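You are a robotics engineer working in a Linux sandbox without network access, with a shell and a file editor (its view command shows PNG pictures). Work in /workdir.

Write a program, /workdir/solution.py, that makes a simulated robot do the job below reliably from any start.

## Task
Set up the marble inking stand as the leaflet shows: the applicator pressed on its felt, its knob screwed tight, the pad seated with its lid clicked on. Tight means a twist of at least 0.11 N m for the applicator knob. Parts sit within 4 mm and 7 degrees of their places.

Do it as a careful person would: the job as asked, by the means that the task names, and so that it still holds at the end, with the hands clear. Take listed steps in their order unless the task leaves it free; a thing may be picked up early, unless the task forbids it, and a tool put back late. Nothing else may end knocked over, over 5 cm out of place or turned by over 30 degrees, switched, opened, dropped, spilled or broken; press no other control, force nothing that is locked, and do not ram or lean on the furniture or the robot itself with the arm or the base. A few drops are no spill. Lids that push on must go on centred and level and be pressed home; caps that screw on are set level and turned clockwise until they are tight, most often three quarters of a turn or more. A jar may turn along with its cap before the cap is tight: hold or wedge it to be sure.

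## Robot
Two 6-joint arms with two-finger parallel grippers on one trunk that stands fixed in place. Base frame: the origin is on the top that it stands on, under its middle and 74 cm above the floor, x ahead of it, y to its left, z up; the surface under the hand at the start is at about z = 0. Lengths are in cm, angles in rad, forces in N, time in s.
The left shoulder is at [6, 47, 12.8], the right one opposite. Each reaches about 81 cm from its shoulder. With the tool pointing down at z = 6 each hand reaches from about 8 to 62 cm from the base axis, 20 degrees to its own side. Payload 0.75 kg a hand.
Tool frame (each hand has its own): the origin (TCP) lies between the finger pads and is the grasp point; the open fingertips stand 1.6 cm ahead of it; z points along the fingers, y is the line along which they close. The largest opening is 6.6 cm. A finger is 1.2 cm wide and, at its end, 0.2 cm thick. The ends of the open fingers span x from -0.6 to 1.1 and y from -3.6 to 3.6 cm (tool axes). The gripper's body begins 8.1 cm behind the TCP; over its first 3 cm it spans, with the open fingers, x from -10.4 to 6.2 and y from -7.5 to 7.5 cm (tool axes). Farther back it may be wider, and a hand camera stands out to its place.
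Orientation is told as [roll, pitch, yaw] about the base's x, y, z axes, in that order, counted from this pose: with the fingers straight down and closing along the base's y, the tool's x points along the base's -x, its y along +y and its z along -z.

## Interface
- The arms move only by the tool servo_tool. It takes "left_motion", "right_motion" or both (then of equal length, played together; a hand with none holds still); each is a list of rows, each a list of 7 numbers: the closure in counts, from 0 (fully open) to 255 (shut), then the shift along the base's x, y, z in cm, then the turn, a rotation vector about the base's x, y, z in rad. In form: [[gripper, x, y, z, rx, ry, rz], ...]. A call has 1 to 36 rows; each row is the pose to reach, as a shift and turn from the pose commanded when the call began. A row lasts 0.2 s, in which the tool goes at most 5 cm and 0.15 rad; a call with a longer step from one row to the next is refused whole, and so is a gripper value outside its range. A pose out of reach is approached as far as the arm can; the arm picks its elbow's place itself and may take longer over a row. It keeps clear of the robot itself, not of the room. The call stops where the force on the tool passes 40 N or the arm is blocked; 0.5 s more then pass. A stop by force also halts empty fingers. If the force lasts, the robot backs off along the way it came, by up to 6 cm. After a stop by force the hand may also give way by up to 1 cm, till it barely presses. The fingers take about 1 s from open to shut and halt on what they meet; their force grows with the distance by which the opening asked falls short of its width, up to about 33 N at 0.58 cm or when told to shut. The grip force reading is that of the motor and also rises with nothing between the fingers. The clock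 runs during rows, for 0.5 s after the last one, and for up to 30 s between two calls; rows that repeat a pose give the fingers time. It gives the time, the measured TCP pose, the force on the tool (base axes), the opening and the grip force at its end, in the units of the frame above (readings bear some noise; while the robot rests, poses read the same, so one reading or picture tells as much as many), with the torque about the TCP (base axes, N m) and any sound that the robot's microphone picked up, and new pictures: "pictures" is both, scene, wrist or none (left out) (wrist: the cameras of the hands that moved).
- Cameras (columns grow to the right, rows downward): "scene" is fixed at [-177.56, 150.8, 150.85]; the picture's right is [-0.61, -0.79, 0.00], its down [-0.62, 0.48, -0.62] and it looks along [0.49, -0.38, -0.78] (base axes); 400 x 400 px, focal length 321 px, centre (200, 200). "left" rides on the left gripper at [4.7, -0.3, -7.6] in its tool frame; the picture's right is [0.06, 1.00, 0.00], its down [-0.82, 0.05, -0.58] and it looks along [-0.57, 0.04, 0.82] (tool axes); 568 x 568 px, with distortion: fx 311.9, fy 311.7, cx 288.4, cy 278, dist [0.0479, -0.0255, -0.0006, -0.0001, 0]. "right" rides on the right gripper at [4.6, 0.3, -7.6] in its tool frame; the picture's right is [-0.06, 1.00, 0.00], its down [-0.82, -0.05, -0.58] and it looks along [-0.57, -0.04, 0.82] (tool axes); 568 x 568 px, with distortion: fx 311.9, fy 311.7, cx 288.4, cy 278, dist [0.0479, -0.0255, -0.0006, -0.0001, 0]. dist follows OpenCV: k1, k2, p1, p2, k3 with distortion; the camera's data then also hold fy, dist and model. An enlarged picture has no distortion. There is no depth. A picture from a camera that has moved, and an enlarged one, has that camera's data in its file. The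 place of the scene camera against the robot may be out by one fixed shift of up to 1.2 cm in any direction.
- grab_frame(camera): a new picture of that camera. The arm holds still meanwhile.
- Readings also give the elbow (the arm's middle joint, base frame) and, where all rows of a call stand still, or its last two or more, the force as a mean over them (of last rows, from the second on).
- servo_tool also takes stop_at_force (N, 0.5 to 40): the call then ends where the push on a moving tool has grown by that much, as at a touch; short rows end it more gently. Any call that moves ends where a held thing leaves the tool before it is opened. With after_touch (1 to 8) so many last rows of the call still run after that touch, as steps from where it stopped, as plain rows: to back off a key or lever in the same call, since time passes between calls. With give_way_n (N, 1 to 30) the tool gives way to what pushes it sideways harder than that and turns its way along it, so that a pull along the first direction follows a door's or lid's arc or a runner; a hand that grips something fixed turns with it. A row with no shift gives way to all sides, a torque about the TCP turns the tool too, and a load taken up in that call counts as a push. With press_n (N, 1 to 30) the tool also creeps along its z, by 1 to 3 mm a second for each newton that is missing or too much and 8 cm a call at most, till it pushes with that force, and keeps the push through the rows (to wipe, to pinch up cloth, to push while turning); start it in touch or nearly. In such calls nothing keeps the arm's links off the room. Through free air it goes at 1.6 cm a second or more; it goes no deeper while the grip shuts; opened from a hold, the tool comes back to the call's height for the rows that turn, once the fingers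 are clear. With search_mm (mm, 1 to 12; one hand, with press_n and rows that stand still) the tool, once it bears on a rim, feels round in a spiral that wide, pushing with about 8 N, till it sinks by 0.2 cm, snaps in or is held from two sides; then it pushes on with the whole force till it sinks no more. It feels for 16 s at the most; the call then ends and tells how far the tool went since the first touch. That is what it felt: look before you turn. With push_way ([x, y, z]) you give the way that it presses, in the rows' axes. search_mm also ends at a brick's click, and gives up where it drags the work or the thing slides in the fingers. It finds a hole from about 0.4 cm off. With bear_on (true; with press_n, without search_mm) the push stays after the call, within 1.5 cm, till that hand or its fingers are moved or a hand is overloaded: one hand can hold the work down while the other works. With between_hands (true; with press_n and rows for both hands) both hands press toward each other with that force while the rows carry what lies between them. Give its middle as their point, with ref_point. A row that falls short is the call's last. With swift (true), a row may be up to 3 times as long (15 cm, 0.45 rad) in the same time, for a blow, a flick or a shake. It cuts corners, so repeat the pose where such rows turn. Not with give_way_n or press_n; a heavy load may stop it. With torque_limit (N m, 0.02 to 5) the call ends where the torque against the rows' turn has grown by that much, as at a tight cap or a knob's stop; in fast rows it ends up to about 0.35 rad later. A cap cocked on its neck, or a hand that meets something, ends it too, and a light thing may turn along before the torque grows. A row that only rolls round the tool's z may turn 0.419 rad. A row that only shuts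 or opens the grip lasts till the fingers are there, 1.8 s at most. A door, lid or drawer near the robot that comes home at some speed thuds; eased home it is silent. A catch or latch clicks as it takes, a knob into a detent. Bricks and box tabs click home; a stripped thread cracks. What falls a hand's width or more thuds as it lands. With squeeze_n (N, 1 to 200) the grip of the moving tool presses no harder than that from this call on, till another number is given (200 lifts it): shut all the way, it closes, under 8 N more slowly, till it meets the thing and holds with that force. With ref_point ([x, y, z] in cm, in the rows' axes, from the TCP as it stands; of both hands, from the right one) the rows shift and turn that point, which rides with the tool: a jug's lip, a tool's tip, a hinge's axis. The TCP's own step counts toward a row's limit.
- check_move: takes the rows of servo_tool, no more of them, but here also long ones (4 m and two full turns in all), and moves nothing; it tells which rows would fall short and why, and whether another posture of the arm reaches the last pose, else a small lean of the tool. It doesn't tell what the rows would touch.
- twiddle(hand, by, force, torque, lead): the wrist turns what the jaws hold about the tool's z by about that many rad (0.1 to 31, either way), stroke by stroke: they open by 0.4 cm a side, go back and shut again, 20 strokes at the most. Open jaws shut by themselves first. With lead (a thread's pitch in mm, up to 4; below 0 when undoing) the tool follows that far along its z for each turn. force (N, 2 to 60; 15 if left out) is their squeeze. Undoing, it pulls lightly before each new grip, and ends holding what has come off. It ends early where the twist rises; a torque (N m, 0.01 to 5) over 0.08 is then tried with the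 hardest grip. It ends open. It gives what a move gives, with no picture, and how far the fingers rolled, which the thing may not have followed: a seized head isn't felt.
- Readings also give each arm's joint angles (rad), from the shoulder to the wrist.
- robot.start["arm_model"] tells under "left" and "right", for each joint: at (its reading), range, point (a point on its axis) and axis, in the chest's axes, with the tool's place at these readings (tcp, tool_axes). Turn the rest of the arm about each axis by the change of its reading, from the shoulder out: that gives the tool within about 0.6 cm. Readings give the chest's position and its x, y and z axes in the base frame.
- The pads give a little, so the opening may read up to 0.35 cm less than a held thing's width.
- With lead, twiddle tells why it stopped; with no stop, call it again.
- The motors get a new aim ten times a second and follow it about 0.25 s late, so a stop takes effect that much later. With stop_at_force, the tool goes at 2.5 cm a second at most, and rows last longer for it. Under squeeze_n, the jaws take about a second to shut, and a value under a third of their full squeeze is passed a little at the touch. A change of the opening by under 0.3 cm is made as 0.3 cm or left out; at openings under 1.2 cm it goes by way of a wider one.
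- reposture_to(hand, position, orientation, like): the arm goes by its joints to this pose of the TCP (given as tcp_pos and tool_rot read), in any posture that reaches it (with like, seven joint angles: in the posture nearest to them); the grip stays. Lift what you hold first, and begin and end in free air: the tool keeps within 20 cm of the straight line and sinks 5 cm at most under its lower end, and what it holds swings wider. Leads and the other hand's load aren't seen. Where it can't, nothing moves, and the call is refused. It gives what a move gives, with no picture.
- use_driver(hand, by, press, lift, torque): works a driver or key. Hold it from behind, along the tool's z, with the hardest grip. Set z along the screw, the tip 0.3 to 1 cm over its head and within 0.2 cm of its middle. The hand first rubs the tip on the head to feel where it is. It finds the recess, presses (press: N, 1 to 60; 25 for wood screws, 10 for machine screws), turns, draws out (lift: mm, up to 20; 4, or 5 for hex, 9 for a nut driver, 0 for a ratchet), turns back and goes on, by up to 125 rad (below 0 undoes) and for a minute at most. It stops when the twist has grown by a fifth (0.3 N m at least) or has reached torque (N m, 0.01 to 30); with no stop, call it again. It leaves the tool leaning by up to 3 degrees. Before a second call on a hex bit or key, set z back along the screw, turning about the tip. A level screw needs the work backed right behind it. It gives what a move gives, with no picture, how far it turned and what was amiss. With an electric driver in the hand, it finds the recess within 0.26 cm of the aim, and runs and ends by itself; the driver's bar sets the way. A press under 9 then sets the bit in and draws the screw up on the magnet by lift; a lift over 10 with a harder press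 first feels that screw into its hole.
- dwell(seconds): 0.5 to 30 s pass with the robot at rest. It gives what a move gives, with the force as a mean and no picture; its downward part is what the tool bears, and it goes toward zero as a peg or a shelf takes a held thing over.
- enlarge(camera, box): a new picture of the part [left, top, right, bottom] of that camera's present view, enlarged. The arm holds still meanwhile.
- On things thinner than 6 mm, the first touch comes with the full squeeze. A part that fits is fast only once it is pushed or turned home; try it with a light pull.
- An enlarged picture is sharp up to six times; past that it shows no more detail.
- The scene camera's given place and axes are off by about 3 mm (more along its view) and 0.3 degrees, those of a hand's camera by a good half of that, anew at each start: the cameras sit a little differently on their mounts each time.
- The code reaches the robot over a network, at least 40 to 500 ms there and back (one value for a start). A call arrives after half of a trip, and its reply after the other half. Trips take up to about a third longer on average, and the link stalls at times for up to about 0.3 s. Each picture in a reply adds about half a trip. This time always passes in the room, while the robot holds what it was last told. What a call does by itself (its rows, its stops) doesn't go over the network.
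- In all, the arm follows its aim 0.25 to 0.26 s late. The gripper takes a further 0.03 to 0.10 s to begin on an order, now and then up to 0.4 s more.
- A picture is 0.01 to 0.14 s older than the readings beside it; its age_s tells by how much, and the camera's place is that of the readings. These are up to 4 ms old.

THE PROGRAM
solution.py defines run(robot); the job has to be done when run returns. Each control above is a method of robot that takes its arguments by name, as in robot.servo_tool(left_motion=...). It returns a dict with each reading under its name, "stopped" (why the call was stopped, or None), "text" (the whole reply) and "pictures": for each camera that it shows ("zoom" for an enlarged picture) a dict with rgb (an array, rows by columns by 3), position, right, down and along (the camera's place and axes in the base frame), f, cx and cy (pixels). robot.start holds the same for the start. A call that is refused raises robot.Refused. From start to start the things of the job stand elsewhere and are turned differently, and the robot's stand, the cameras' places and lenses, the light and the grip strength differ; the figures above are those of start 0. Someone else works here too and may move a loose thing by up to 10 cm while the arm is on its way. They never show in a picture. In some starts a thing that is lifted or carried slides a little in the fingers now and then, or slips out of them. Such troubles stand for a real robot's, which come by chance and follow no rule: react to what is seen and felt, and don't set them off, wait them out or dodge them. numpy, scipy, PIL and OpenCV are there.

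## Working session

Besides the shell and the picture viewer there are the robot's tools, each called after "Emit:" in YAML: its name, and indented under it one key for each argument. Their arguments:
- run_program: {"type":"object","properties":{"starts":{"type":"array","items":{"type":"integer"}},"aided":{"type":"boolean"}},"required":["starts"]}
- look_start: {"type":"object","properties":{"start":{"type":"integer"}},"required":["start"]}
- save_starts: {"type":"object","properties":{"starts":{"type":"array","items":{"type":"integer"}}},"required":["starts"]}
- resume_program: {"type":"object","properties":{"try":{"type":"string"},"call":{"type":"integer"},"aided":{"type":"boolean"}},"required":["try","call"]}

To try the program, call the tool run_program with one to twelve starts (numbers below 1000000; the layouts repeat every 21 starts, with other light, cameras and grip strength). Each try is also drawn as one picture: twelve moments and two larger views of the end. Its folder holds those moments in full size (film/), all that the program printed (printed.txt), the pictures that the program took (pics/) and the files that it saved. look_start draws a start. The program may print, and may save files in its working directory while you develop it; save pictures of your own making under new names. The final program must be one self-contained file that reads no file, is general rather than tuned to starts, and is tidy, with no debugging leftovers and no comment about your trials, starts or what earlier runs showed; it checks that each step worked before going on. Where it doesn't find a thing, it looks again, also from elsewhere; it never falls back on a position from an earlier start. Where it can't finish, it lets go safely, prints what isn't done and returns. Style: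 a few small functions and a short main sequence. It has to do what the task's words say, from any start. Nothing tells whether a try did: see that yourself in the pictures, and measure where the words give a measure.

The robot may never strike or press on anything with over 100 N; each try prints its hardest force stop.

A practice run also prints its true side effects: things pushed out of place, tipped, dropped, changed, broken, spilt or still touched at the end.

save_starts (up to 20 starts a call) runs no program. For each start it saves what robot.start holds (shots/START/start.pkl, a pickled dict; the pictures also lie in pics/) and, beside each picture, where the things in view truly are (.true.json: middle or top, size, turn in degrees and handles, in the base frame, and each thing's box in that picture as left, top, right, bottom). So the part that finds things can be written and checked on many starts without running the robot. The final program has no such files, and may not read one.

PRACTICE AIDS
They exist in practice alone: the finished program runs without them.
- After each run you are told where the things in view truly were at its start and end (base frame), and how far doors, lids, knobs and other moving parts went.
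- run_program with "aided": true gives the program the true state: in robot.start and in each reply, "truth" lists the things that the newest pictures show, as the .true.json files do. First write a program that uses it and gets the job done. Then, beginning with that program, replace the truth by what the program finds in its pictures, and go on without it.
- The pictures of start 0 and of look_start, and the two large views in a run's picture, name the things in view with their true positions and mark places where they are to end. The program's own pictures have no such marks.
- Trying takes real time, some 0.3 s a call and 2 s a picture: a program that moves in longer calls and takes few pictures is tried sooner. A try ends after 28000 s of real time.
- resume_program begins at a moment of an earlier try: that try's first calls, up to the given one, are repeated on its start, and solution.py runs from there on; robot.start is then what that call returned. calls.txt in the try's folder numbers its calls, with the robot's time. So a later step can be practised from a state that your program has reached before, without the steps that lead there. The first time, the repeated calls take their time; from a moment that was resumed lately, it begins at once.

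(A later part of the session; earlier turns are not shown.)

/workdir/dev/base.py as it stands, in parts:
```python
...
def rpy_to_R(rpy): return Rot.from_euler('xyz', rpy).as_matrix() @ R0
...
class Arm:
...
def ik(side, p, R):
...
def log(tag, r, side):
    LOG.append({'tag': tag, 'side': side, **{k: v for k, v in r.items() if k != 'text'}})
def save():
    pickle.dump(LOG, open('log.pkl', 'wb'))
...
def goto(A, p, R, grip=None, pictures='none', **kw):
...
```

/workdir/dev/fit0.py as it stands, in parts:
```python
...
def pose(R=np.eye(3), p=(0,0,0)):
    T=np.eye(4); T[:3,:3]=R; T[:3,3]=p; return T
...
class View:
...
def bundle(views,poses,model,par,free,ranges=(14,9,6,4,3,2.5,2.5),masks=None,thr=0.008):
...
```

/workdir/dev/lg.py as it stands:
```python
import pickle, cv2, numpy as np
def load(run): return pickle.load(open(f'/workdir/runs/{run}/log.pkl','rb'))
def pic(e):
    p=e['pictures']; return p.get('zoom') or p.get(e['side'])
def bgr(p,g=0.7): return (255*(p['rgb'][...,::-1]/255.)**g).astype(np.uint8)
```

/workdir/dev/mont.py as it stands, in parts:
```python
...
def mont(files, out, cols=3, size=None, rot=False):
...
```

View /tmp/m.png

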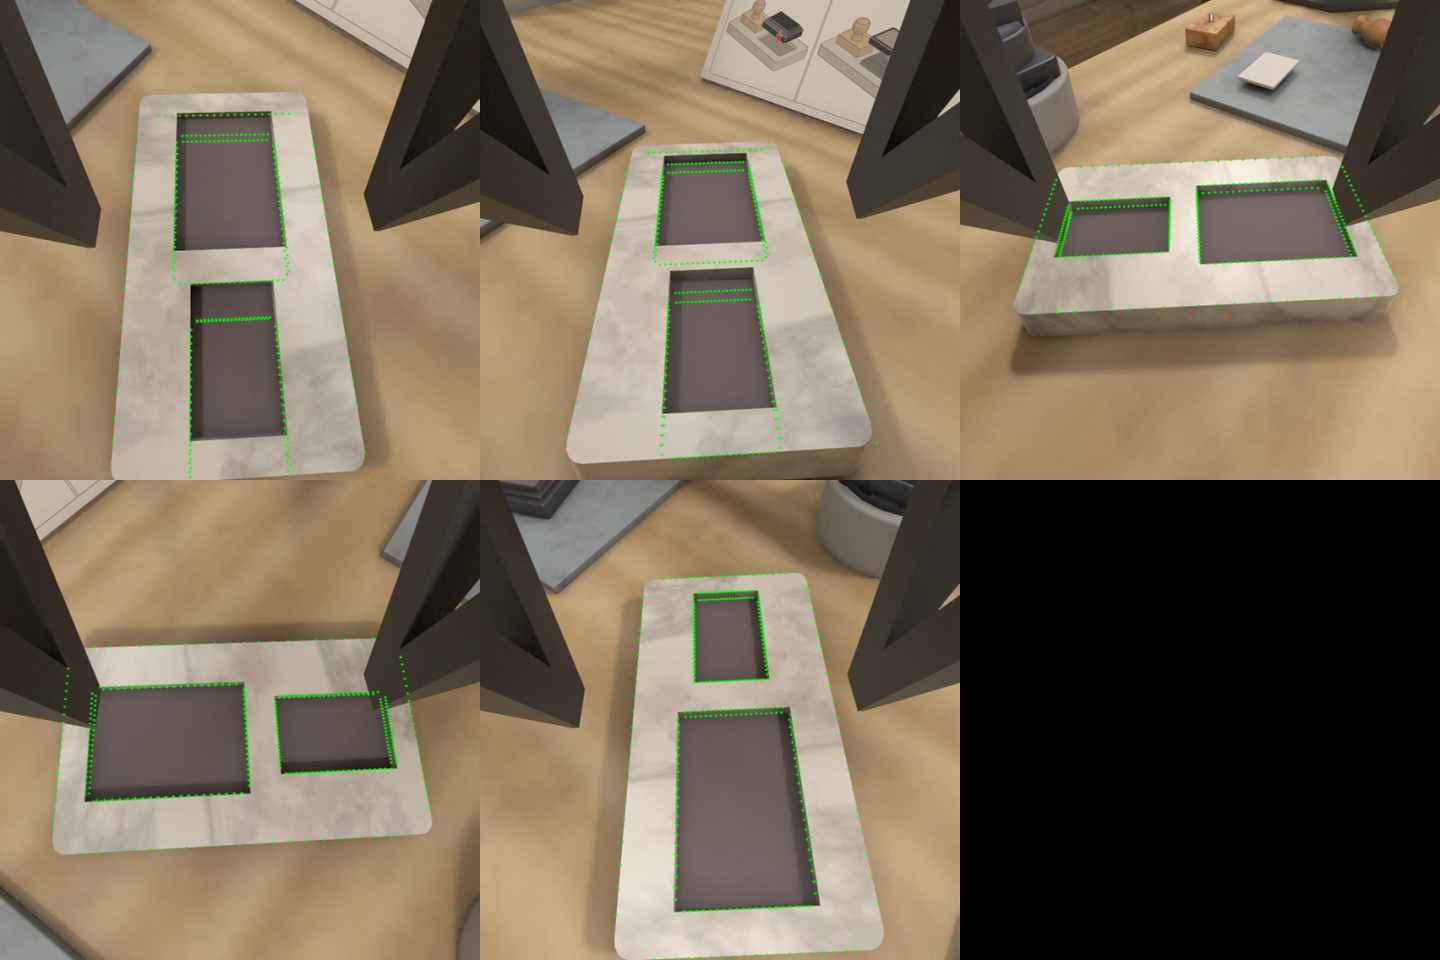

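```bash
cd /workdir; cat > /tmp/a.py <<'EOF'
import sys; sys.path.insert(0,'/workdir/dev')
from lg import *; from mont import mont; from fit0 import *; from base import rpy_to_R
np.set_printoptions(precision=2,suppress=True,linewidth=200)
L=load('007_start11')
es=[e for e in L if e['tag']=='stand' and 'zoom' in e['pictures']]
V=[View(pic(e)) for e in es]
W=pose(Rot.from_euler('z',41,degrees=True).as_matrix(),[18.8,0.4,0])
par=dict(H=2.1,d=0.7,ax=5.8,ay=3.8,ac=-4.7,bx=7.8,by=5.4,bc=3.6)
def init(v):
    C=v.T.copy(); C[:3,3]+=[0.2,-0.1,-0.4]; C[:3,:3]=Rot.from_rotvec(np.radians([-1.15,-0.43,0.6])).as_matrix()@C[:3,:3]
    return np.linalg.inv(C)@W
mk=lambda v: cv2.dilate((cv2.GaussianBlur(v.rgb,(0,0),2).max(2)<50).astype(np.uint8),np.ones((9,9)))>0
par,poses,r=bundle(V,[init(v) for v in V],stand,par,['d','ax','ay','ac','bx','by','bc'],ranges=(14,9,6,5,4,3,2.5,2.5),masks=None)
print({k:round(float(x),3) for k,x in par.items()},r)
for v,T in zip(V,poses):
    C=W@np.linalg.inv(T); print(v.T[:3,3],C[:3,3]-v.T[:3,3],np.degrees(Rot.from_matrix(C[:3,:3]@v.T[:3,:3].T).as_rotvec()))
for e in L:
    if e['tag'] in('step','step0'):
        v=View(pic(e)); _,(T,),r=bundle([v],[init(v)],stand,par,[],ranges=(14,9,6,4,2.5,2.5),masks=[mk(v)])
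        C=W@np.linalg.inv(T); tool=pose(rpy_to_R(e['right_tool_rot']),e['right_tcp_pos']); tt=C@np.linalg.inv(v.T)@tool
        print(tool[:3,3],tt[:3,3]-tool[:3,3],np.degrees(Rot.from_matrix(C[:3,:3]@v.T[:3,:3].T).as_rotvec()),round(r,2),e['right_joint angles'])
EOF
python3 /tmp/a.py
```

```text
{'H': 2.1, 'd': 0.648, 'ax': 5.762, 'ay': 3.77, 'ac': -4.694, 'bx': 7.758, 'by': 5.364, 'bc': 3.595} 0.1356684157477405
[14.07 -2.5  21.45] [ 0.24  0.15 -0.37] [-1.16 -1.09  0.62]
[ 7.32 -8.76 16.93] [ 0.32  0.17 -0.01] [-2.04 -0.45  0.3 ]
[ 27.81 -10.64  19.27] [-0.06  0.11 -0.15] [-0.99 -0.47  0.84]
[18.61  2.49 23.26] [ 0.24 -0.09 -0.57] [-1.35 -0.69  0.81]
[24.71  4.96 20.52] [ 0.07 -0.25 -0.37] [-1.13 -0.49  0.52]
[15.49 -2.57  7.9 ] [ 0.48 -0.02  0.  ] [-1.33 -0.76  0.81] 0.09 [1.36, 0.394, 0.0, 1.529, 0.003, 1.204, 0.648]
[15.48 -2.59  7.69] [ 0.47 -0.01 -0.32] [-1.01 -0.87  0.81] 0.13 [1.36, 0.394, 0.0, 1.536, 0.003, 1.196, 0.648]
[15.63 -2.65  7.68] [ 0.42 -0.   -0.31] [-1.05 -0.85  0.9 ] 0.11 [1.356, 0.394, 0.0, 1.538, 0.003, 1.196, 0.644]
[15.77 -2.68  7.65] [ 0.39 -0.01 -0.32] [-1.01 -0.83  0.89] 0.12 [1.353, 0.394, 0.0, 1.538, 0.003, 1.196, 0.641]
[15.78 -2.68  7.65] [ 0.45 -0.03 -0.32] [-1.   -0.83  0.82] 0.13 [1.353, 0.394, 0.0, 1.538, 0.003, 1.196, 0.641]
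[15.74 -2.68  7.65] [ 0.46 -0.03 -0.32] [-1.02 -0.83  0.8 ] 0.14 [1.354, 0.394, 0.0, 1.538, 0.003, 1.196, 0.642]
[15.5  -2.63  7.66] [ 0.48 -0.   -0.3 ] [-1.05 -0.87  0.81] 0.12 [1.358, 0.394, 0.0, 1.538, 0.003, 1.196, 0.648]
[15.34 -2.6   7.65] [ 0.52 -0.02 -0.34] [-1.02 -0.92  0.82] 0.11 [1.363, 0.394, 0.0, 1.538, 0.002, 1.196, 0.651]
[15.15 -2.62  7.6 ] [ 0.5  -0.02 -0.32] [-0.97 -0.85  0.8 ] 0.11 [1.367, 0.393, 0.0, 1.541, 0.002, 1.196, 0.656]
[15.15 -2.63  7.59] [ 0.46 -0.02 -0.33] [-1.   -0.85  0.84] 0.09 [1.367, 0.393, 0.0, 1.541, 0.002, 1.194, 0.656]
[15.15 -2.64  7.59] [ 0.46 -0.01 -0.33] [-1.   -0.85  0.75] 0.07 [1.367, 0.393, 0.0, 1.541, 0.002, 1.194, 0.653]
[15.25 -2.62  7.68] [ 0.48 -0.02 -0.34] [-1.11 -0.95  0.83] 0.11 [1.365, 0.393, 0.0, 1.538, 0.002, 1.197, 0.651]
[15.28 -2.49  7.78] [ 0.45 -0.03 -0.32] [-0.99 -0.86  0.83] 0.1 [1.365, 0.394, 0.0, 1.532, 0.002, 1.199, 0.651]
[15.32 -2.21  7.76] [ 0.42 -0.02 -0.33] [-1.11 -0.98  0.82] 0.09 [1.365, 0.403, 0.0, 1.518, 0.002, 1.203, 0.651]
[15.32 -2.19  7.76] [ 0.44  0.   -0.31] [-1.09 -0.96  0.82] 0.12 [1.365, 0.403, 0.0, 1.518, 0.002, 1.203, 0.651]
[15.32 -2.26  7.67] [ 0.46 -0.   -0.31] [-1.07 -0.95  0.8 ] 0.1 [1.365, 0.403, 0.0, 1.522, 0.002, 1.201, 0.651]
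[15.26 -2.51  7.4 ] [ 0.45 -0.   -0.33] [-1.04 -0.91  0.83] 0.13 [1.365, 0.403, 0.0, 1.531, 0.002, 1.199, 0.651]
[15.25 -2.72  7.13] [ 0.45  0.   -0.31] [-1.14 -0.97  0.81] 0.1 [1.365, 0.403, 0.0, 1.541, 0.002, 1.194, 0.651]
[15.21 -2.95  7.  ] [ 0.47  0.   -0.34] [-1.07 -0.93  0.85] 0.11 [1.363, 0.4, 0.0, 1.553, 0.002, 1.19, 0.651]
[15.21 -2.96  7.01] [ 0.46 -0.02 -0.34] [-1.06 -0.92  0.84] 0.08 [1.363, 0.398, 0.0, 1.553, 0.002, 1.19, 0.651]
[15.27 -2.92  7.11] [ 0.47 -0.06 -0.37] [-1.06 -0.86  0.86] 0.12 [1.363, 0.398, 0.0, 1.55, 0.002, 1.194, 0.649]
[15.25 -2.93  7.23] [ 0.48 -0.01 -0.34] [-1.01 -0.88  0.85] 0.11 [1.363, 0.398, 0.0, 1.546, 0.002, 1.197, 0.649]
[15.26 -2.94  7.32] [ 0.46 -0.   -0.31] [-1.1  -0.95  0.86] 0.13 [1.363, 0.398, 0.0, 1.543, 0.002, 1.203, 0.649]
[15.27 -2.93  7.45] [ 0.44  0.   -0.32] [-1.08 -0.91  0.84] 0.12 [1.363, 0.398, 0.0, 1.541, 0.002, 1.208, 0.649]
[15.28 -2.91  7.49] [ 0.45 -0.02 -0.32] [-0.92 -0.8   0.85] 0.12 [1.363, 0.396, 0.0, 1.539, 0.002, 1.208, 0.649]
[15.3  -2.79  7.52] [ 0.45 -0.01 -0.31] [-1.09 -0.93  0.85] 0.13 [1.363, 0.396, 0.0, 1.539, 0.002, 1.203, 0.649]
[15.32 -2.69  7.5 ] [ 0.45 -0.01 -0.34] [-1.01 -0.89  0.84] 0.1 [1.363, 0.396, 0.0, 1.539, 0.002, 1.199, 0.649]
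[15.34 -2.62  7.5 ] [ 0.47 -0.02 -0.32] [-1.04 -0.86  0.84] 0.11 [1.363, 0.396, 0.0, 1.539, 0.002, 1.192, 0.649]
[15.38 -2.53  7.49] [ 0.45 -0.01 -0.3 ] [-1.12 -0.96  0.82] 0.11 [1.363, 0.396, 0.0, 1.541, 0.002, 1.187, 0.649]
[15.38 -2.55  7.47] [ 0.45  0.01 -0.31] [-1.07 -0.96  0.83] 0.09 [1.363, 0.396, 0.0, 1.541, 0.002, 1.187, 0.649]
[15.36 -2.68  7.46] [ 0.46 -0.01 -0.33] [-1.   -0.87  0.83] 0.12 [1.363, 0.396, 0.0, 1.541, 0.002, 1.192, 0.649]
```

```bash
cd /workdir
cat >> dev/base.py <<'EOF'
def fk(side, q):
    s = 1 if side == 'right' else -1
    a, up, fore = s*q[0], q[1] + 0.1974, q[1] + q[3]
    R = (Rot.from_euler('ZY', [a, fore]) * Rot.from_euler('ZYZ', [s*q[4], q[5], s*q[6]])).as_matrix()
    r, z = 30.59*math.sin(up) + 30*math.sin(fore), 30.59*math.cos(up) + 30*math.cos(fore)
    return np.array([6 + r*math.cos(a), -47*s + r*math.sin(a), 12.8 + z]) + 20*R[:, 2], R
EOF
cat dev/base.py > solution.py; cat >> solution.py <<'EOF'
def run(robot):
    L, Rr = Arm(robot, 'left'), Arm(robot, 'right')
    out = []
    for A, p in ((Rr, [20,0,12]), (Rr, [18,-25,12]), (L, [20,0,12])):
        goto(A, [*p[:2], 18], rpy_to_R([0,0,0.5])); goto(A, p, rpy_to_R([0,0,0.5]))
        q = ik(A.side, A.p, A.R)[0]
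        rec = []
        for d in [1]*6 + [-1]*12 + [1]*12 + [0]*2 + [-1]*6:
            q2 = q + d*0.005*np.array([1,1,0,-1,1,1,1])
            (pa, Ra), (pb, Rb) = fk(A.side, q), fk(A.side, q2)
            row = [0, *map(float, pb-pa), *map(float, Rot.from_matrix(Rb@Ra.T).as_rotvec())]
            A.r = robot.servo_tool(**{A.side+'_motion': [row, row]}, pictures='none'); q = q2
            rec.append((q, ik(A.side, A.p, A.R)[0], A.r[A.side+'_joint angles'], A.r[A.side+'_wrist_force']))
        out.append(rec)
        goto(A, [20, -30 if A is Rr else 30, 20], rpy_to_R([0,0,0.5]))
    pickle.dump(out, open('log.pkl','wb'))
EOF
```

```text
(no output)
```

Emit:
run_program:
  starts: [11,4]

```text
start 11: the program ran to its end; ended at 160 s after 123 calls; force stops 0; side effects: none; picture: runs/008_start11/film.png
truly, at the start (base frame, cm): marble inking stand middle [18.8, 0.4, 1.1], turned 41.0 degrees; applicator block middle [2.6, 22.4, 1.5], turned -76.0 degrees; small solvent pad middle [13.7, -24.1, 2.0], turned 113.0 degrees; solvent pad lid middle [27.7, -20.6, 0.7], turned -25.0 degrees; craft foil roll middle [68.0, -53.0, 7.5], turned 90.0 degrees; applicator parts board middle [16.6, 22.3, 0.8], turned -85.0 degrees; solvent pad board middle [10.4, -24.9, 0.4], turned -86.0 degrees; inking leaflet middle [45.2, -5.4, 13.3], turned -94.0 degrees
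truly, at the end (base frame, cm): marble inking stand middle [18.8, 0.4, 1.1], turned 41.0 degrees; applicator block middle [2.6, 22.4, 1.5], turned -76.0 degrees; small solvent pad middle [13.7, -24.1, 2.0], turned 113.0 degrees; solvent pad lid middle [27.7, -20.6, 0.7], turned -25.0 degrees; solvent pad board middle [10.4, -24.9, 0.4], turned -86.0 degrees; applicator parts board middle [16.6, 22.3, 0.8], turned -85.0 degrees; inking leaflet middle [45.2, -5.4, 13.3], turned -94.0 degrees

start 4: the program ran to its end; ended at 144 s after 123 calls; force stops 0; side effects: none; picture: runs/008_start4/film.png
truly, at the start (base frame, cm): marble inking stand middle [19.7, 0.9, 1.1], turned 19.0 degrees; applicator block middle [20.6, 23.4, 2.3], turned -117.0 degrees; small solvent pad middle [13.1, -25.6, 2.0], turned 65.0 degrees; applicator knob middle [18.5, 40.3, 1.3], turned -152.0 degrees; solvent pad lid middle [20.9, -14.5, 1.1], turned -31.0 degrees; craft foil roll middle [68.0, -53.0, 7.5], turned 90.0 degrees; applicator parts board middle [11.8, 23.8, 0.8], turned -70.0 degrees; inking leaflet middle [47.3, 8.5, 13.3], turned -72.0 degrees; solvent pad board middle [12.5, -26.7, 0.4], turned -97.0 degrees
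truly, at the end (base frame, cm): marble inking stand middle [19.7, 0.9, 1.1], turned 19.0 degrees; applicator block middle [20.6, 23.4, 2.3], turned -117.0 degrees; small solvent pad middle [13.1, -25.6, 2.0], turned 65.0 degrees; applicator knob middle [18.5, 40.3, 1.3], turned -152.0 degrees; solvent pad lid middle [20.9, -14.5, 1.1], turned -31.0 degrees; solvent pad board middle [12.5, -26.7, 0.4], turned -97.0 degrees; applicator parts board middle [11.8, 23.8, 0.8], turned -70.0 degrees; inking leaflet middle [47.3, 8.5, 13.3], turned -72.0 degrees
```

```bash
cd /workdir; python3 - <<'EOF'
import pickle, numpy as np
np.set_printoptions(precision=1,suppress=True,linewidth=220)
for s in (11,4):
    out=pickle.load(open(f'runs/008_start{s}/log.pkl','rb'))
    for k,rec in enumerate(out):
        c=np.array([r[0] for r in rec]); m=np.array([r[1] for r in rec]); e=(c-m)*1000*np.array([1,1,0,-1,1,1,1])
        print(s,k,'half band',((e[26:30].mean(0)-e[14:18].mean(0))/2)[[0,1,3,4,5,6]],'std',e[26:30].std(0)[[0,1,3,4,5,6]])
        if k==0:
            for j in (0,1,3,5): print('   ',j,np.round((m[:,j]-m[0,j])*1000).astype(int))
EOF
```

```text
11 0 half band [ 1.4 15.   9.   4.5  3.2  0.8] std [0.6 2.  2.7 1.5 2.9 0.9]
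    0 [  0   0   5  11  15  19  19  15   6   2   0  -7 -11 -19 -23 -28 -33 -40 -38 -33 -25 -21 -15 -11  -9  -2   3  10  13  18  19  19  19  15   9   4   0 -10]
    1 [ 0  9  9 15 24 27 26 26 26 26 26 26 17 12 12  2 -4 -4 -5 -7 -6 -7 -5 -6  1  6  9 15 16 26 26 27 26 27 27 26 26 24]
    3 [  0   0   0   0 -12 -14 -15 -15 -13 -13  -5   2  11  16  16  25  34  33  33  36  34  24  21  18  14   6   6   1   2 -11 -12 -13 -12 -12 -11  -6   1   6]
    5 [  0   4   3   6  17  18  20  17   8   7   0  -6 -16 -17 -18 -28 -40 -38 -38 -39 -28 -16 -15  -9 -10   0  -1   6   6  19  20  20   8   9   6   3  -8  -9]
11 1 half band [ 3.7  8.6 10.   4.1  4.9  2.9] std [1.5 1.8 1.2 0.9 0.9 0.9]
11 2 half band [ 1.2 12.7  6.7  5.5  2.7  2.5] std [1.1 2.  3.6 2.2 3.5 3.7]
4 0 half band [ 0.8 15.1  7.4  5.4  4.   2.8] std [0.5 1.2 2.  2.1 2.5 1. ]
    0 [  0   5  14  14  22  25  25  20  12  10   3  -1  -7 -11 -18 -21 -26 -33 -31 -25 -21 -13 -10  -2   2   4  12  16  22  27  27  27  25  21  15   9   3  -3]
    1 [ 0  7  9 17 23 30 30 29 29 30 29 22 20 13 11  4 -1 -3 -4 -4 -3 -5 -3 -1  3  7 11 17 19 25 26 26 27 28 27 27 26 25]
    3 [  0   1   1  -8 -13 -20 -20 -14 -14 -12  -3   5   7  11  14  19  25  25  28  28  22  21  11   9   5   2  -2 -10 -10 -16 -16 -17 -18 -19 -18 -14   3   4]
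    5 [  0   3   2  11  15  23  19  12  12  10   2  -6  -8 -13 -16 -21 -29 -28 -31 -30 -20 -18  -6  -6  -2   3   7  15  15  18  18  18  19  20  17  11  -5  -5]
4 1 half band [2.6 7.1 7.4 2.4 4.4 3.5] std [1.5 2.  2.1 1.  2.4 2.5]
4 2 half band [ 1.4 15.4  7.5  3.   4.6  3. ] std [1.2 2.  3.  3.2 3.2 1.7]
```

```bash
cd /workdir
cat dev/base.py > solution.py; cat >> solution.py <<'EOF'
BODY = np.array([[-8,0,-12.5,3.2],[4.7,0,-7.8,1.6],[0,6,-9.5,2.2],[0,-6,-9.5,2.2],[0,0,-15,4.5],[0,0,-22,4.5]])
def clearance(side, p, R):
    k = ik(side, p, R)
    if k is None: return -99
    q, e = k
    P = p + BODY[:, :3] @ R.T; r = BODY[:, 3]
    sh = np.array([6, 47 if side == 'left' else -47, 12.8])
    t = np.clip((P - sh) @ (e - sh) / 30.59**2, 0, 1)
    return min(54 - abs(e[1]), 30*(2.2-q[5]), 30*(3.0-abs(q[6])), (np.hypot(P[:,0], P[:,1]) - r - 3).min(), (np.linalg.norm(P - sh - t[:,None]*(e-sh), axis=1) - r - 5).min(), ((31 + .45*P[:,2] - P[:,0])*.9 - r).min())
def run(robot):
    arms = {s: Arm(robot, s) for s in ('left', 'right')}
    truth = {}
    def snap(A, tag):
        A.r = robot.servo_tool(**{A.side+'_motion': [[A.grip,0,0,0,0,0,0]]*2}, pictures='wrist')
        log(tag, A.r, A.side)
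        truth.update({t['name']: t for t in A.r['truth']})
    for side, s in (('right', -1), ('left', 1)):
        A = arms[side]
        goto(A, [*A.p[:2], 30], A.R)
        goto(A, [27, 25*s, 32], rpy_to_R([0, 0.2, 0])); snap(A, 'survey')
        goto(A, [10, 25*s, 32], rpy_to_R([0, 0.2, 0])); snap(A, 'survey')
        goto(A, [24, 32*s, 24], rpy_to_R([0, 0, 0]))
    for name in ('white blending felt', 'applicator block', 'applicator knob', 'small solvent pad', 'solvent pad lid', 'marble inking stand'):
        if name not in truth: print('missing', name); continue
        A = arms['left' if truth[name]['centre'][1] > 0 else 'right']
        for h in (9, 4.5):
            t = truth[name]; c = np.array(t['centre']); c[2] = t['foot_top_z'][1] + h + (3 if 'stand' in name else 0)
            Rs = [rpy_to_R([0, 0, math.radians(t['yaw']) + k*math.pi]) for k in (0, 1)]
            R = max(Rs, key=lambda R: clearance(A.side, c, R))
            print(name, h, c, [round(clearance(A.side, c, R), 1) for R in Rs])
            if h == 9: goto(A, [*c[:2], 17], R)
            goto(A, c, R); snap(A, name)
        goto(A, [*A.p[:2], 17], A.R)
        if name in ('applicator knob', 'solvent pad lid'): goto(A, [24, 32*np.sign(A.p[1]), 24], rpy_to_R([0, 0, 0]))
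    save()
EOF
```

```text
(no output)
```

Emit:
run_program:
  starts: [0,1,2,3,4,5,6,7,8,9]
  aided: true

```text
start 0: the program ran to its end; ended at 87 s after 52 calls; force stops 0; side effects: none; picture: runs/009_start0/film.png
truly, at the start (base frame, cm): marble inking stand middle [20.6, 0.4, 1.1], turned 18.0 degrees; applicator block middle [27.2, 25.8, 2.3], turned -1.0 degrees; small solvent pad middle [26.5, -38.2, 1.2], turned 126.0 degrees; solvent pad lid middle [1.1, -17.6, 0.7], turned -177.0 degrees; craft foil roll middle [68.0, -53.0, 7.5], turned 90.0 degrees; applicator parts board middle [20.0, 24.1, 0.8], turned -76.0 degrees; solvent pad board middle [17.3, -23.3, 0.4], turned -76.0 degrees; inking leaflet middle [48.8, 6.3, 13.3], turned -76.0 degrees
truly, at the end (base frame, cm): marble inking stand middle [20.6, 0.4, 1.1], turned 18.0 degrees; white blending felt middle [17.0, 18.8, 1.8], turned -76.0 degrees; applicator block middle [27.2, 25.8, 2.3], turned -1.0 degrees; small solvent pad middle [26.5, -38.2, 1.2], turned 126.0 degrees; solvent pad lid middle [1.1, -17.6, 0.7], turned -177.0 degrees; solvent pad board middle [17.3, -23.3, 0.4], turned -76.0 degrees; applicator parts board middle [20.0, 24.1, 0.8], turned -76.0 degrees; inking leaflet middle [48.8, 6.3, 13.3], turned -76.0 degrees
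white blending felt 9 [17.  18.8 10.9] [np.float64(9.7), np.float64(-0.4)]
white blending felt 4.5 [17.  18.8  6.4] [np.float64(11.6), np.float64(-0.4)]
applicator block 9 [27.2 25.8 12.8] [np.float64(3.3), np.float64(5.9)]
applicator block 4.5 [27.2 25.8  8.3] [np.float64(1.4), np.float64(4.1)]
applicator knob 9 [19.6 34.4 12.8] [np.float64(0.1), np.float64(0.1)]
applicator knob 4.5 [19.6 34.4  8.3] [np.float64(1.6), np.float64(1.6)]
small solvent pad 9 [ 26.5 -38.2  11.3] [np.float64(4.9), np.float64(4.9)]
small solvent pad 4.5 [ 26.5 -38.2   6.8] [np.float64(4.1), np.float64(4.1)]
solvent pad lid 9 [  1.1 -17.6  10.3] [np.float64(6.4), np.float64(6.4)]
solvent pad lid 4.5 [  1.1 -17.6   5.8] [np.float64(6.4), np.float64(6.4)]
marble inking stand 9 [20.6  0.4 14.1] [np.float64(10.1), np.float64(7.0)]
marble inking stand 4.5 [20.6  0.4  9.6] [np.float64(8.3), np.float64(7.0)]

start 1: the program ran to its end; ended at 78 s after 51 calls; force stops 0; side effects: none; picture: runs/009_start1/film.png
truly, at the start (base frame, cm): marble inking stand middle [21.2, 0.2, 1.1], turned -90.0 degrees; applicator block middle [2.0, 23.7, 1.5], turned -114.0 degrees; small solvent pad middle [5.1, -19.2, 1.9], turned 155.0 degrees; solvent pad lid middle [21.4, -22.0, 1.5], turned -151.0 degrees; craft foil roll middle [68.0, -53.0, 7.5], turned 90.0 degrees; applicator parts board middle [17.5, 21.0, 0.8], turned -89.0 degrees; solvent pad board middle [13.4, -27.0, 0.4], turned -98.0 degrees
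truly, at the end (base frame, cm): marble inking stand middle [21.2, 0.2, 1.1], turned -90.0 degrees; applicator block middle [2.0, 23.7, 1.5], turned -114.0 degrees; small solvent pad middle [5.1, -19.2, 1.9], turned 155.0 degrees; solvent pad lid middle [21.4, -22.0, 1.5], turned -151.0 degrees; applicator parts board middle [17.5, 21.0, 0.8], turned -89.0 degrees; solvent pad board middle [13.4, -27.0, 0.4], turned -98.0 degrees; inking leaflet middle [49.0, 1.3, 13.3], turned -96.0 degrees
white blending felt 9 [13.3 16.4 10.9] [np.float64(9.6), np.float64(2.3)]
white blending felt 4.5 [13.3 16.4  6.4] [np.float64(9.6), np.float64(2.3)]
applicator block 9 [ 2.  23.7 12. ] [np.float64(2.8), np.float64(2.8)]
applicator block 4.5 [ 2.  23.7  7.5] [np.float64(5.2), np.float64(3.2)]
applicator knob 9 [11.4 30.3 12.8] [np.float64(-3.7), np.float64(-3.7)]
applicator knob 4.5 [11.4 30.3  8.3] [np.float64(-1.7), np.float64(-1.7)]
small solvent pad 9 [  5.1 -19.2  12.8] [np.float64(6.7), np.float64(6.7)]
small solvent pad 4.5 [  5.1 -19.2   8.3] [np.float64(8.9), np.float64(8.9)]
solvent pad lid 9 [ 21.4 -22.   11.1] [np.float64(8.7), np.float64(8.7)]
solvent pad lid 4.5 [ 21.4 -22.    6.6] [np.float64(9.2), np.float64(6.9)]
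marble inking stand 9 [21.2  0.2 14.1] [np.float64(10.0), np.float64(5.2)]
marble inking stand 4.5 [21.2  0.2  9.6] [np.float64(9.0), np.float64(5.2)]

start 2: the program crashed; ended at 0 s after 0 calls; force stops 0; side effects: none; picture: runs/009_start2/film.png
truly, at the start (base frame, cm): marble inking stand middle [20.0, -4.1, 1.1], turned -148.0 degrees; applicator block middle [25.6, 15.3, 2.1], turned 161.0 degrees; small solvent pad middle [5.2, -27.0, 1.8], turned -19.0 degrees; solvent pad lid middle [19.3, -19.3, 1.5], turned -29.0 degrees; inking leaflet middle [48.9, -6.0, 13.3], turned -110.0 degrees; applicator parts board middle [15.9, 25.7, 0.8], turned -86.0 degrees; solvent pad board middle [15.6, -25.8, 0.4], turned -94.0 degrees; blank tag carton middle [67.0, 48.0, 3.0], turned -98.0 degrees
truly, at the end (base frame, cm): marble inking stand middle [20.0, -4.1, 1.1], turned -148.0 degrees; applicator block middle [25.6, 15.3, 2.1], turned 161.0 degrees; small solvent pad middle [5.2, -27.0, 1.8], turned -19.0 degrees; solvent pad lid middle [19.3, -19.3, 1.5], turned -29.0 degrees; inking leaflet middle [48.9, -6.0, 13.3], turned -110.0 degrees; applicator parts board middle [15.9, 25.7, 0.8], turned -86.0 degrees; solvent pad board middle [15.6, -25.8, 0.4], turned -94.0 degrees; blank tag carton middle [67.0, 48.0, 3.0], turned -98.0 degrees
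Traceback (most recent call last):
  File "solution.py", line 99, in run
    goto(A, [*A.p[:2], 30], A.R)
    ~~~~^^^^^^^^^^^^^^^^^^^^^^^^
  File "solution.py", line 45, in goto
    qa, qb = s * A.r[A.side + '_joint angles'][6], s * ik(A.side, p, R)[0][6]
                                                       ~~~~~~~~~~~~~~~~^^^
TypeError: 'NoneType' object is not subscriptable

start 3: the program ran to its end; ended at 107 s after 52 calls; force stops 0; side effects: none; picture: runs/009_start3/film.png
truly, at the start (base frame, cm): marble inking stand middle [20.2, -1.3, 1.1], turned -129.0 degrees; applicator block middle [28.4, 22.3, 2.0], turned 107.0 degrees; small solvent pad middle [12.3, -17.7, 2.0], turned -74.0 degrees; applicator parts board middle [16.6, 26.9, 0.8], turned -73.0 degrees; craft foil roll middle [68.0, -53.0, 7.5], turned 90.0 degrees; solvent pad board middle [15.7, -27.6, 0.4], turned -116.0 degrees; inking leaflet middle [46.9, -7.8, 13.3], turned -103.0 degrees
truly, at the end (base frame, cm): marble inking stand middle [20.2, -1.3, 1.1], turned -129.0 degrees; white blending felt middle [13.9, 21.4, 1.8], turned -73.0 degrees; applicator block middle [28.4, 22.3, 2.0], turned 107.0 degrees; applicator knob middle [17.1, 34.9, 2.2], turned 118.0 degrees; applicator parts board middle [16.6, 26.9, 0.8], turned -73.0 degrees; inking leaflet middle [46.9, -7.8, 13.3], turned -103.0 degrees; solvent pad board middle [15.7, -27.6, 0.4], turned -116.0 degrees
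white blending felt 9 [13.9 21.4 10.9] [np.float64(6.5), np.float64(-4.2)]
white blending felt 4.5 [13.9 21.4  6.4] [np.float64(8.9), np.float64(-4.2)]
applicator block 9 [28.4 22.3 13.1] [np.float64(4.1), np.float64(4.1)]
applicator block 4.5 [28.4 22.3  8.6] [np.float64(2.3), np.float64(2.3)]
applicator knob 9 [17.1 34.9 12.8] [np.float64(-2.2), np.float64(-2.2)]
applicator knob 4.5 [17.1 34.9  8.3] [np.float64(-0.7), np.float64(-0.7)]
small solvent pad 9 [ 12.3 -17.7  12.1] [np.float64(9.1), np.float64(8.0)]
small solvent pad 4.5 [ 12.3 -17.7   7.6] [np.float64(10.5), np.float64(8.0)]
solvent pad lid 9 [ 22.8 -31.9  11.1] [np.float64(3.7), np.float64(3.7)]
solvent pad lid 4.5 [ 22.8 -31.9   6.6] [np.float64(5.4), np.float64(5.4)]
marble inking stand 9 [20.2 -1.3 14.1] [np.float64(7.1), np.float64(10.5)]
marble inking stand 4.5 [20.2 -1.3  9.6] [np.float64(7.1), np.float64(10.5)]

start 4: the program ran to its end; ended at 94 s after 53 calls; force stops 0; side effects: none; picture: runs/009_start4/film.png
truly, at the start (base frame, cm): marble inking stand middle [19.7, 0.9, 1.1], turned 19.0 degrees; applicator block middle [20.6, 23.4, 2.3], turned -117.0 degrees; small solvent pad middle [13.1, -25.6, 2.0], turned 65.0 degrees; applicator knob middle [18.5, 40.3, 1.3], turned -152.0 degrees; solvent pad lid middle [20.9, -14.5, 1.1], turned -31.0 degrees; craft foil roll middle [68.0, -53.0, 7.5], turned 90.0 degrees; applicator parts board middle [11.8, 23.8, 0.8], turned -70.0 degrees; inking leaflet middle [47.3, 8.5, 13.3], turned -72.0 degrees; solvent pad board middle [12.5, -26.7, 0.4], turned -97.0 degrees
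truly, at the end (base frame, cm): marble inking stand middle [19.7, 0.9, 1.1], turned 19.0 degrees; applicator block middle [20.6, 23.4, 2.3], turned -117.0 degrees; small solvent pad middle [13.1, -25.6, 2.0], turned 65.0 degrees; solvent pad lid middle [20.9, -14.5, 1.1], turned -31.0 degrees; solvent pad board middle [12.5, -26.7, 0.4], turned -97.0 degrees; applicator parts board middle [11.8, 23.8, 0.8], turned -70.0 degrees; inking leaflet middle [47.3, 8.5, 13.3], turned -72.0 degrees
white blending felt 9 [ 9.3 18.2 10.9] [np.float64(8.7), np.float64(2.8)]
white blending felt 4.5 [ 9.3 18.2  6.4] [np.float64(9.9), np.float64(2.8)]
applicator block 9 [20.6 23.4 12.8] [np.float64(6.7), np.float64(6.7)]
applicator block 4.5 [20.6 23.4  8.3] [np.float64(8.5), np.float64(8.5)]
applicator knob 9 [18.5 40.3 12.6] [np.float64(-0.1), np.float64(-0.1)]
applicator knob 4.5 [18.5 40.3  8.1] [np.float64(0.8), np.float64(0.8)]
small solvent pad 9 [ 13.1 -25.6  12.1] [np.float64(1.8), np.float64(-0.8)]
small solvent pad 4.5 [ 13.1 -25.6   7.6] [np.float64(4.1), np.float64(-0.8)]
solvent pad lid 9 [ 20.9 -14.5  11.1] [np.float64(9.3), np.float64(11.3)]
solvent pad lid 4.5 [ 20.9 -14.5   6.6] [np.float64(7.5), np.float64(9.7)]
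marble inking stand 9 [19.7  0.9 14.1] [np.float64(10.7), np.float64(6.1)]
marble inking stand 4.5 [19.7  0.9  9.6] [np.float64(9.1), np.float64(6.1)]

start 5: the program ran to its end; ended at 84 s after 53 calls; force stops 0; side effects: none; picture: runs/009_start5/film.png
truly, at the start (base frame, cm): marble inking stand middle [22.1, -2.0, 1.1], turned 158.0 degrees; applicator block middle [22.8, 31.4, 1.9], turned -44.0 degrees; small solvent pad middle [5.4, -14.9, 1.7], turned -62.0 degrees; craft foil roll middle [68.0, -53.0, 7.5], turned 90.0 degrees; applicator parts board middle [11.7, 26.6, 0.8], turned -79.0 degrees; inking leaflet middle [48.2, -12.8, 13.3], turned -80.0 degrees; solvent pad board middle [13.5, -24.4, 0.4], turned -110.0 degrees
truly, at the end (base frame, cm): marble inking stand middle [22.1, -2.0, 1.1], turned 158.0 degrees; white blending felt middle [8.5, 21.4, 1.8], turned -79.0 degrees; applicator block middle [22.8, 31.4, 1.9], turned -44.0 degrees; small solvent pad middle [5.4, -14.9, 1.7], turned -62.0 degrees; applicator knob middle [13.9, 30.2, 2.2], turned -19.0 degrees; solvent pad lid middle [21.9, -16.4, 1.4], turned 150.0 degrees; applicator parts board middle [11.7, 26.6, 0.8], turned -79.0 degrees; solvent pad board middle [13.5, -24.4, 0.4], turned -110.0 degrees; inking leaflet middle [48.2, -12.8, 13.3], turned -80.0 degrees
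white blending felt 9 [ 8.5 21.4 10.9] [np.float64(5.4), np.float64(-1.4)]
white blending felt 4.5 [ 8.5 21.4  6.4] [np.float64(8.0), np.float64(-1.4)]
applicator block 9 [22.8 31.4 12.8] [np.float64(3.4), np.float64(-3.7)]
applicator block 4.5 [22.8 31.4  8.3] [np.float64(4.9), np.float64(-3.7)]
applicator knob 9 [13.9 30.2 12.8] [np.float64(-2.1), np.float64(-2.1)]
applicator knob 4.5 [13.9 30.2  8.3] [np.float64(-0.2), np.float64(-0.2)]
small solvent pad 9 [  5.4 -14.9  12.5] [np.float64(6.6), np.float64(1.8)]
small solvent pad 4.5 [  5.4 -14.9   8. ] [np.float64(6.6), np.float64(1.8)]
solvent pad lid 9 [ 21.9 -16.4  11.8] [np.float64(10.9), np.float64(8.6)]
solvent pad lid 4.5 [ 21.9 -16.4   7.3] [np.float64(9.0), np.float64(6.8)]
marble inking stand 9 [22.1 -2.  14.1] [np.float64(8.5), np.float64(8.9)]
marble inking stand 4.5 [22.1 -2.   9.6] [np.float64(8.5), np.float64(7.1)]

start 6: the program ran to its end; ended at 93 s after 52 calls; force stops 0; side effects: none; picture: runs/009_start6/film.png
truly, at the start (base frame, cm): marble inking stand middle [22.5, 5.4, 1.1], turned 21.0 degrees; applicator block middle [26.9, 28.5, 1.5], turned 77.0 degrees; craft foil roll middle [68.0, -53.0, 7.5], turned 90.0 degrees; blank tag carton middle [67.0, 48.0, 3.0], turned -98.0 degrees; solvent pad board middle [15.8, -25.1, 0.4], turned -104.0 degrees; applicator parts board middle [12.4, 26.0, 0.8], turned -91.0 degrees; inking leaflet middle [49.2, 6.3, 13.3], turned -98.0 degrees
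truly, at the end (base frame, cm): marble inking stand middle [22.5, 5.4, 1.1], turned 21.0 degrees; white blending felt middle [8.1, 21.6, 1.8], turned -91.0 degrees; applicator block middle [26.9, 28.5, 1.5], turned 77.0 degrees; small solvent pad middle [0.2, -12.4, 1.2], turned 96.0 degrees; solvent pad lid middle [28.0, -22.1, 1.2], turned 92.0 degrees; inking leaflet middle [49.2, 6.3, 13.3], turned -98.0 degrees; solvent pad board middle [15.8, -25.1, 0.4], turned -104.0 degrees; applicator parts board middle [12.4, 26.0, 0.8], turned -91.0 degrees
white blending felt 9 [ 8.1 21.6 10.9] [np.float64(5.2), np.float64(-1.2)]
white blending felt 4.5 [ 8.1 21.6  6.4] [np.float64(7.8), np.float64(-1.2)]
applicator block 9 [26.9 28.5 12. ] [np.float64(4.9), np.float64(4.9)]
applicator block 4.5 [26.9 28.5  7.5] [np.float64(3.1), np.float64(3.1)]
applicator knob 9 [11.6 33.4 12.8] [np.float64(-6.4), np.float64(-6.4)]
applicator knob 4.5 [11.6 33.4  8.3] [np.float64(-4.7), np.float64(-4.7)]
small solvent pad 9 [  7.1 -15.4  12.4] [np.float64(3.5), np.float64(0.5)]
small solvent pad 4.5 [  7.1 -15.4   7.9] [np.float64(3.5), np.float64(0.5)]
solvent pad lid 9 [ 28.  -22.1  11.3] [np.float64(3.5), np.float64(3.5)]
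solvent pad lid 4.5 [ 28.  -22.1   6.8] [np.float64(1.7), np.float64(1.7)]
marble inking stand 9 [22.5  5.4 14.1] [np.float64(8.5), np.float64(9.0)]
marble inking stand 4.5 [22.5  5.4  9.6] [np.float64(6.7), np.float64(9.0)]

start 7: the program ran to its end; ended at 80 s after 52 calls; force stops 0; side effects: none; picture: runs/009_start7/film.png
truly, at the start (base frame, cm): marble inking stand middle [17.5, -3.1, 1.1], turned -19.0 degrees; applicator block middle [26.7, 14.5, 1.5], turned -61.0 degrees; small solvent pad middle [19.1, -16.5, 2.0], turned -138.0 degrees; solvent pad lid middle [28.5, -25.0, 1.4], turned -152.0 degrees; craft foil roll middle [68.0, -53.0, 7.5], turned 90.0 degrees; solvent pad board middle [18.9, -23.7, 0.4], turned -97.0 degrees; applicator parts board middle [15.0, 26.5, 0.8], turned -90.0 degrees
truly, at the end (base frame, cm): marble inking stand middle [17.5, -3.1, 1.1], turned -19.0 degrees; white blending felt middle [10.8, 22.0, 1.8], turned -90.0 degrees; applicator block middle [26.7, 14.5, 1.5], turned -61.0 degrees; small solvent pad middle [19.1, -16.5, 2.0], turned -138.0 degrees; applicator knob middle [13.0, 34.0, 2.2], turned -5.0 degrees; solvent pad lid middle [28.5, -25.0, 1.4], turned -152.0 degrees; solvent pad board middle [18.9, -23.7, 0.4], turned -97.0 degrees; applicator parts board middle [15.0, 26.5, 0.8], turned -90.0 degrees; inking leaflet middle [45.7, 0.5, 13.3], turned -86.0 degrees
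white blending felt 9 [10.8 22.  10.9] [np.float64(5.2), np.float64(1.4)]
white blending felt 4.5 [10.8 22.   6.4] [np.float64(7.7), np.float64(1.4)]
applicator block 9 [26.7 14.5 12. ] [np.float64(5.7), np.float64(-2.4)]
applicator block 4.5 [26.7 14.5  7.5] [np.float64(3.8), np.float64(-2.4)]
applicator knob 9 [13.  34.  12.8] [np.float64(-5.7), np.float64(-5.7)]
applicator knob 4.5 [13.  34.   8.3] [np.float64(-4.1), np.float64(-4.1)]
small solvent pad 9 [ 19.1 -16.5  12.1] [np.float64(8.7), np.float64(11.8)]
small solvent pad 4.5 [ 19.1 -16.5   7.6] [np.float64(8.7), np.float64(10.3)]
solvent pad lid 9 [ 28.5 -25.   11.7] [np.float64(4.3), np.float64(2.5)]
solvent pad lid 4.5 [ 28.5 -25.    7.2] [np.float64(3.0), np.float64(0.7)]
marble inking stand 9 [17.5 -3.1 14.1] [np.float64(8.6), np.float64(3.7)]
marble inking stand 4.5 [17.5 -3.1  9.6] [np.float64(8.6), np.float64(3.7)]

start 8: the program ran to its end; ended at 79 s after 51 calls; force stops 0; side effects: none; picture: runs/009_start8/film.png
truly, at the start (base frame, cm): marble inking stand middle [18.8, 4.7, 1.1], turned -14.0 degrees; craft foil roll middle [68.0, -53.0, 7.5], turned 90.0 degrees; applicator parts board middle [13.2, 26.1, 0.8], turned -78.0 degrees; solvent pad board middle [18.1, -19.1, 0.4], turned -59.0 degrees; blank tag carton middle [67.0, 48.0, 3.0], turned -98.0 degrees
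truly, at the end (base frame, cm): marble inking stand middle [18.8, 4.7, 1.1], turned -14.0 degrees; small solvent pad middle [17.2, -18.1, 2.0], turned 56.0 degrees; applicator parts board middle [13.2, 26.1, 0.8], turned -78.0 degrees; solvent pad board middle [18.1, -19.1, 0.4], turned -59.0 degrees; inking leaflet middle [47.4, 1.0, 13.3], turned -100.0 degrees
white blending felt 9 [10.  20.8 10.9] [np.float64(6.2), np.float64(-2.5)]
white blending felt 4.5 [10.  20.8  6.4] [np.float64(8.7), np.float64(-2.5)]
applicator block 9 [17.3 26.2 12.8] [np.float64(3.0), np.float64(-4.0)]
applicator block 4.5 [17.3 26.2  8.3] [np.float64(5.0), np.float64(-4.0)]
applicator knob 9 [12.9 32.6 12.8] [np.float64(-4.8), np.float64(-4.8)]
applicator knob 4.5 [12.9 32.6  8.3] [np.float64(-3.0), np.float64(-3.0)]
small solvent pad 9 [ 17.2 -18.1  12.1] [np.float64(9.9), np.float64(2.5)]
small solvent pad 4.5 [ 17.2 -18.1   7.6] [np.float64(11.9), np.float64(2.5)]
solvent pad lid 9 [  4.2 -18.6  11.2] [np.float64(6.5), np.float64(8.0)]
solvent pad lid 4.5 [  4.2 -18.6   6.7] [np.float64(6.5), np.float64(10.4)]
marble inking stand 9 [18.8  4.7 14.1] [np.float64(10.8), np.float64(6.7)]
marble inking stand 4.5 [18.8  4.7  9.6] [np.float64(9.7), np.float64(6.7)]

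start 9: the program ran to its end; ended at 112 s after 56 calls; force stops 0; side effects: none; picture: runs/009_start9/film.png
truly, at the start (base frame, cm): marble inking stand middle [16.7, 1.9, 1.1], turned -49.0 degrees; white blending felt middle [20.8, -20.1, 1.8], turned 83.0 degrees; applicator block middle [24.2, -29.8, 2.3], turned 11.0 degrees; small solvent pad middle [26.8, 27.1, 2.0], turned 158.0 degrees; solvent pad lid middle [26.9, 16.0, 1.5], turned -1.0 degrees; applicator parts board middle [16.1, -24.1, 0.8], turned 83.0 degrees; solvent pad board middle [18.3, 23.3, 0.4], turned 90.0 degrees
truly, at the end (base frame, cm): marble inking stand middle [16.7, 1.9, 1.1], turned -49.0 degrees; white blending felt middle [20.8, -20.1, 1.8], turned 83.0 degrees; applicator block middle [24.2, -29.8, 2.3], turned 11.0 degrees; small solvent pad middle [26.8, 27.1, 2.0], turned 158.0 degrees; solvent pad lid middle [26.9, 16.0, 1.5], turned -1.0 degrees; applicator parts board middle [16.1, -24.1, 0.8], turned 83.0 degrees; solvent pad board middle [18.3, 23.3, 0.4], turned 90.0 degrees; inking leaflet middle [-19.3, -1.4, 13.3], turned 86.0 degrees
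white blending felt 9 [ 20.8 -20.1  10.9] [np.float64(9.9), np.float64(7.2)]
white blending felt 4.5 [ 20.8 -20.1   6.4] [np.float64(8.1), np.float64(7.2)]
applicator block 9 [ 24.2 -29.8  12.8] [np.float64(4.9), np.float64(4.9)]
applicator block 4.5 [ 24.2 -29.8   8.3] [np.float64(4.3), np.float64(6.4)]
applicator knob 9 [  8.9 -29.9  12.8] [np.float64(-4.3), np.float64(-4.3)]
stopped stopped in row 2 (right hand): the arm was blocked (upper arm on something outside); the commanded pose is now the measured one
applicator knob 4.5 [  8.9 -29.9   8.3] [np.float64(-2.3), np.float64(-2.3)]
stopped stopped in row 3 (right hand): the arm was blocked (upper arm on something outside); the commanded pose is now the measured one
small solvent pad 9 [26.8 27.1 12.1] [np.float64(6.3), np.float64(3.9)]
small solvent pad 4.5 [26.8 27.1  7.6] [np.float64(4.5), np.float64(2.0)]
solvent pad lid 9 [26.9 16.  11.1] [np.float64(2.8), np.float64(5.5)]
solvent pad lid 4.5 [26.9 16.   6.6] [np.float64(1.0), np.float64(3.7)]
marble inking stand 9 [16.7  1.9 14.1] [np.float64(7.1), np.float64(7.1)]
marble inking stand 4.5 [16.7  1.9  9.6] [np.float64(7.1), np.float64(7.1)]
```

```bash
cd /workdir
python3 - <<'EOF'
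s=open('solution.py').read()
s=s.replace("def run(robot):","OUT = open('out.txt','w')\ndef print(*a): OUT.write(' '.join(map(str,a))+'\\n'); OUT.flush()\ndef run(robot):")
s=s.replace("        goto(A, [*A.p[:2], 30], A.R)\n","        goto(A, [25, 25*s, 26], A.R)\n")
s=s.replace("    for name in ('white","    for name in ('white",1)
s=s.replace("""            R = max(Rs, key=lambda R: clearance(A.side, c, R))
""","""            R = max(Rs, key=lambda R: clearance(A.side, c, R))
            if 'knob' in name:
                d = c - [6, 47*np.sign(c[1]), 0]; d[2] = 0; d /= np.linalg.norm(d)
                R = Rot.from_rotvec(np.cross([0,0,1], d)*0.3).as_matrix() @ R; c = c + d*h*0.3
""")
open('solution.py','w').write(s)
from_dev="""
import sys; sys.path.insert(0,'dev')
from lg import *; from mont import mont
ims=[]
for s in (0,3,9):
    ims+=[bgr(pic(e),1) for e in load(f'009_start{s}') if e['tag']=='survey']
mont(ims,'/tmp/m.png',4,380,True)
"""
exec(from_dev)
EOF
```

```text
(no output)
```

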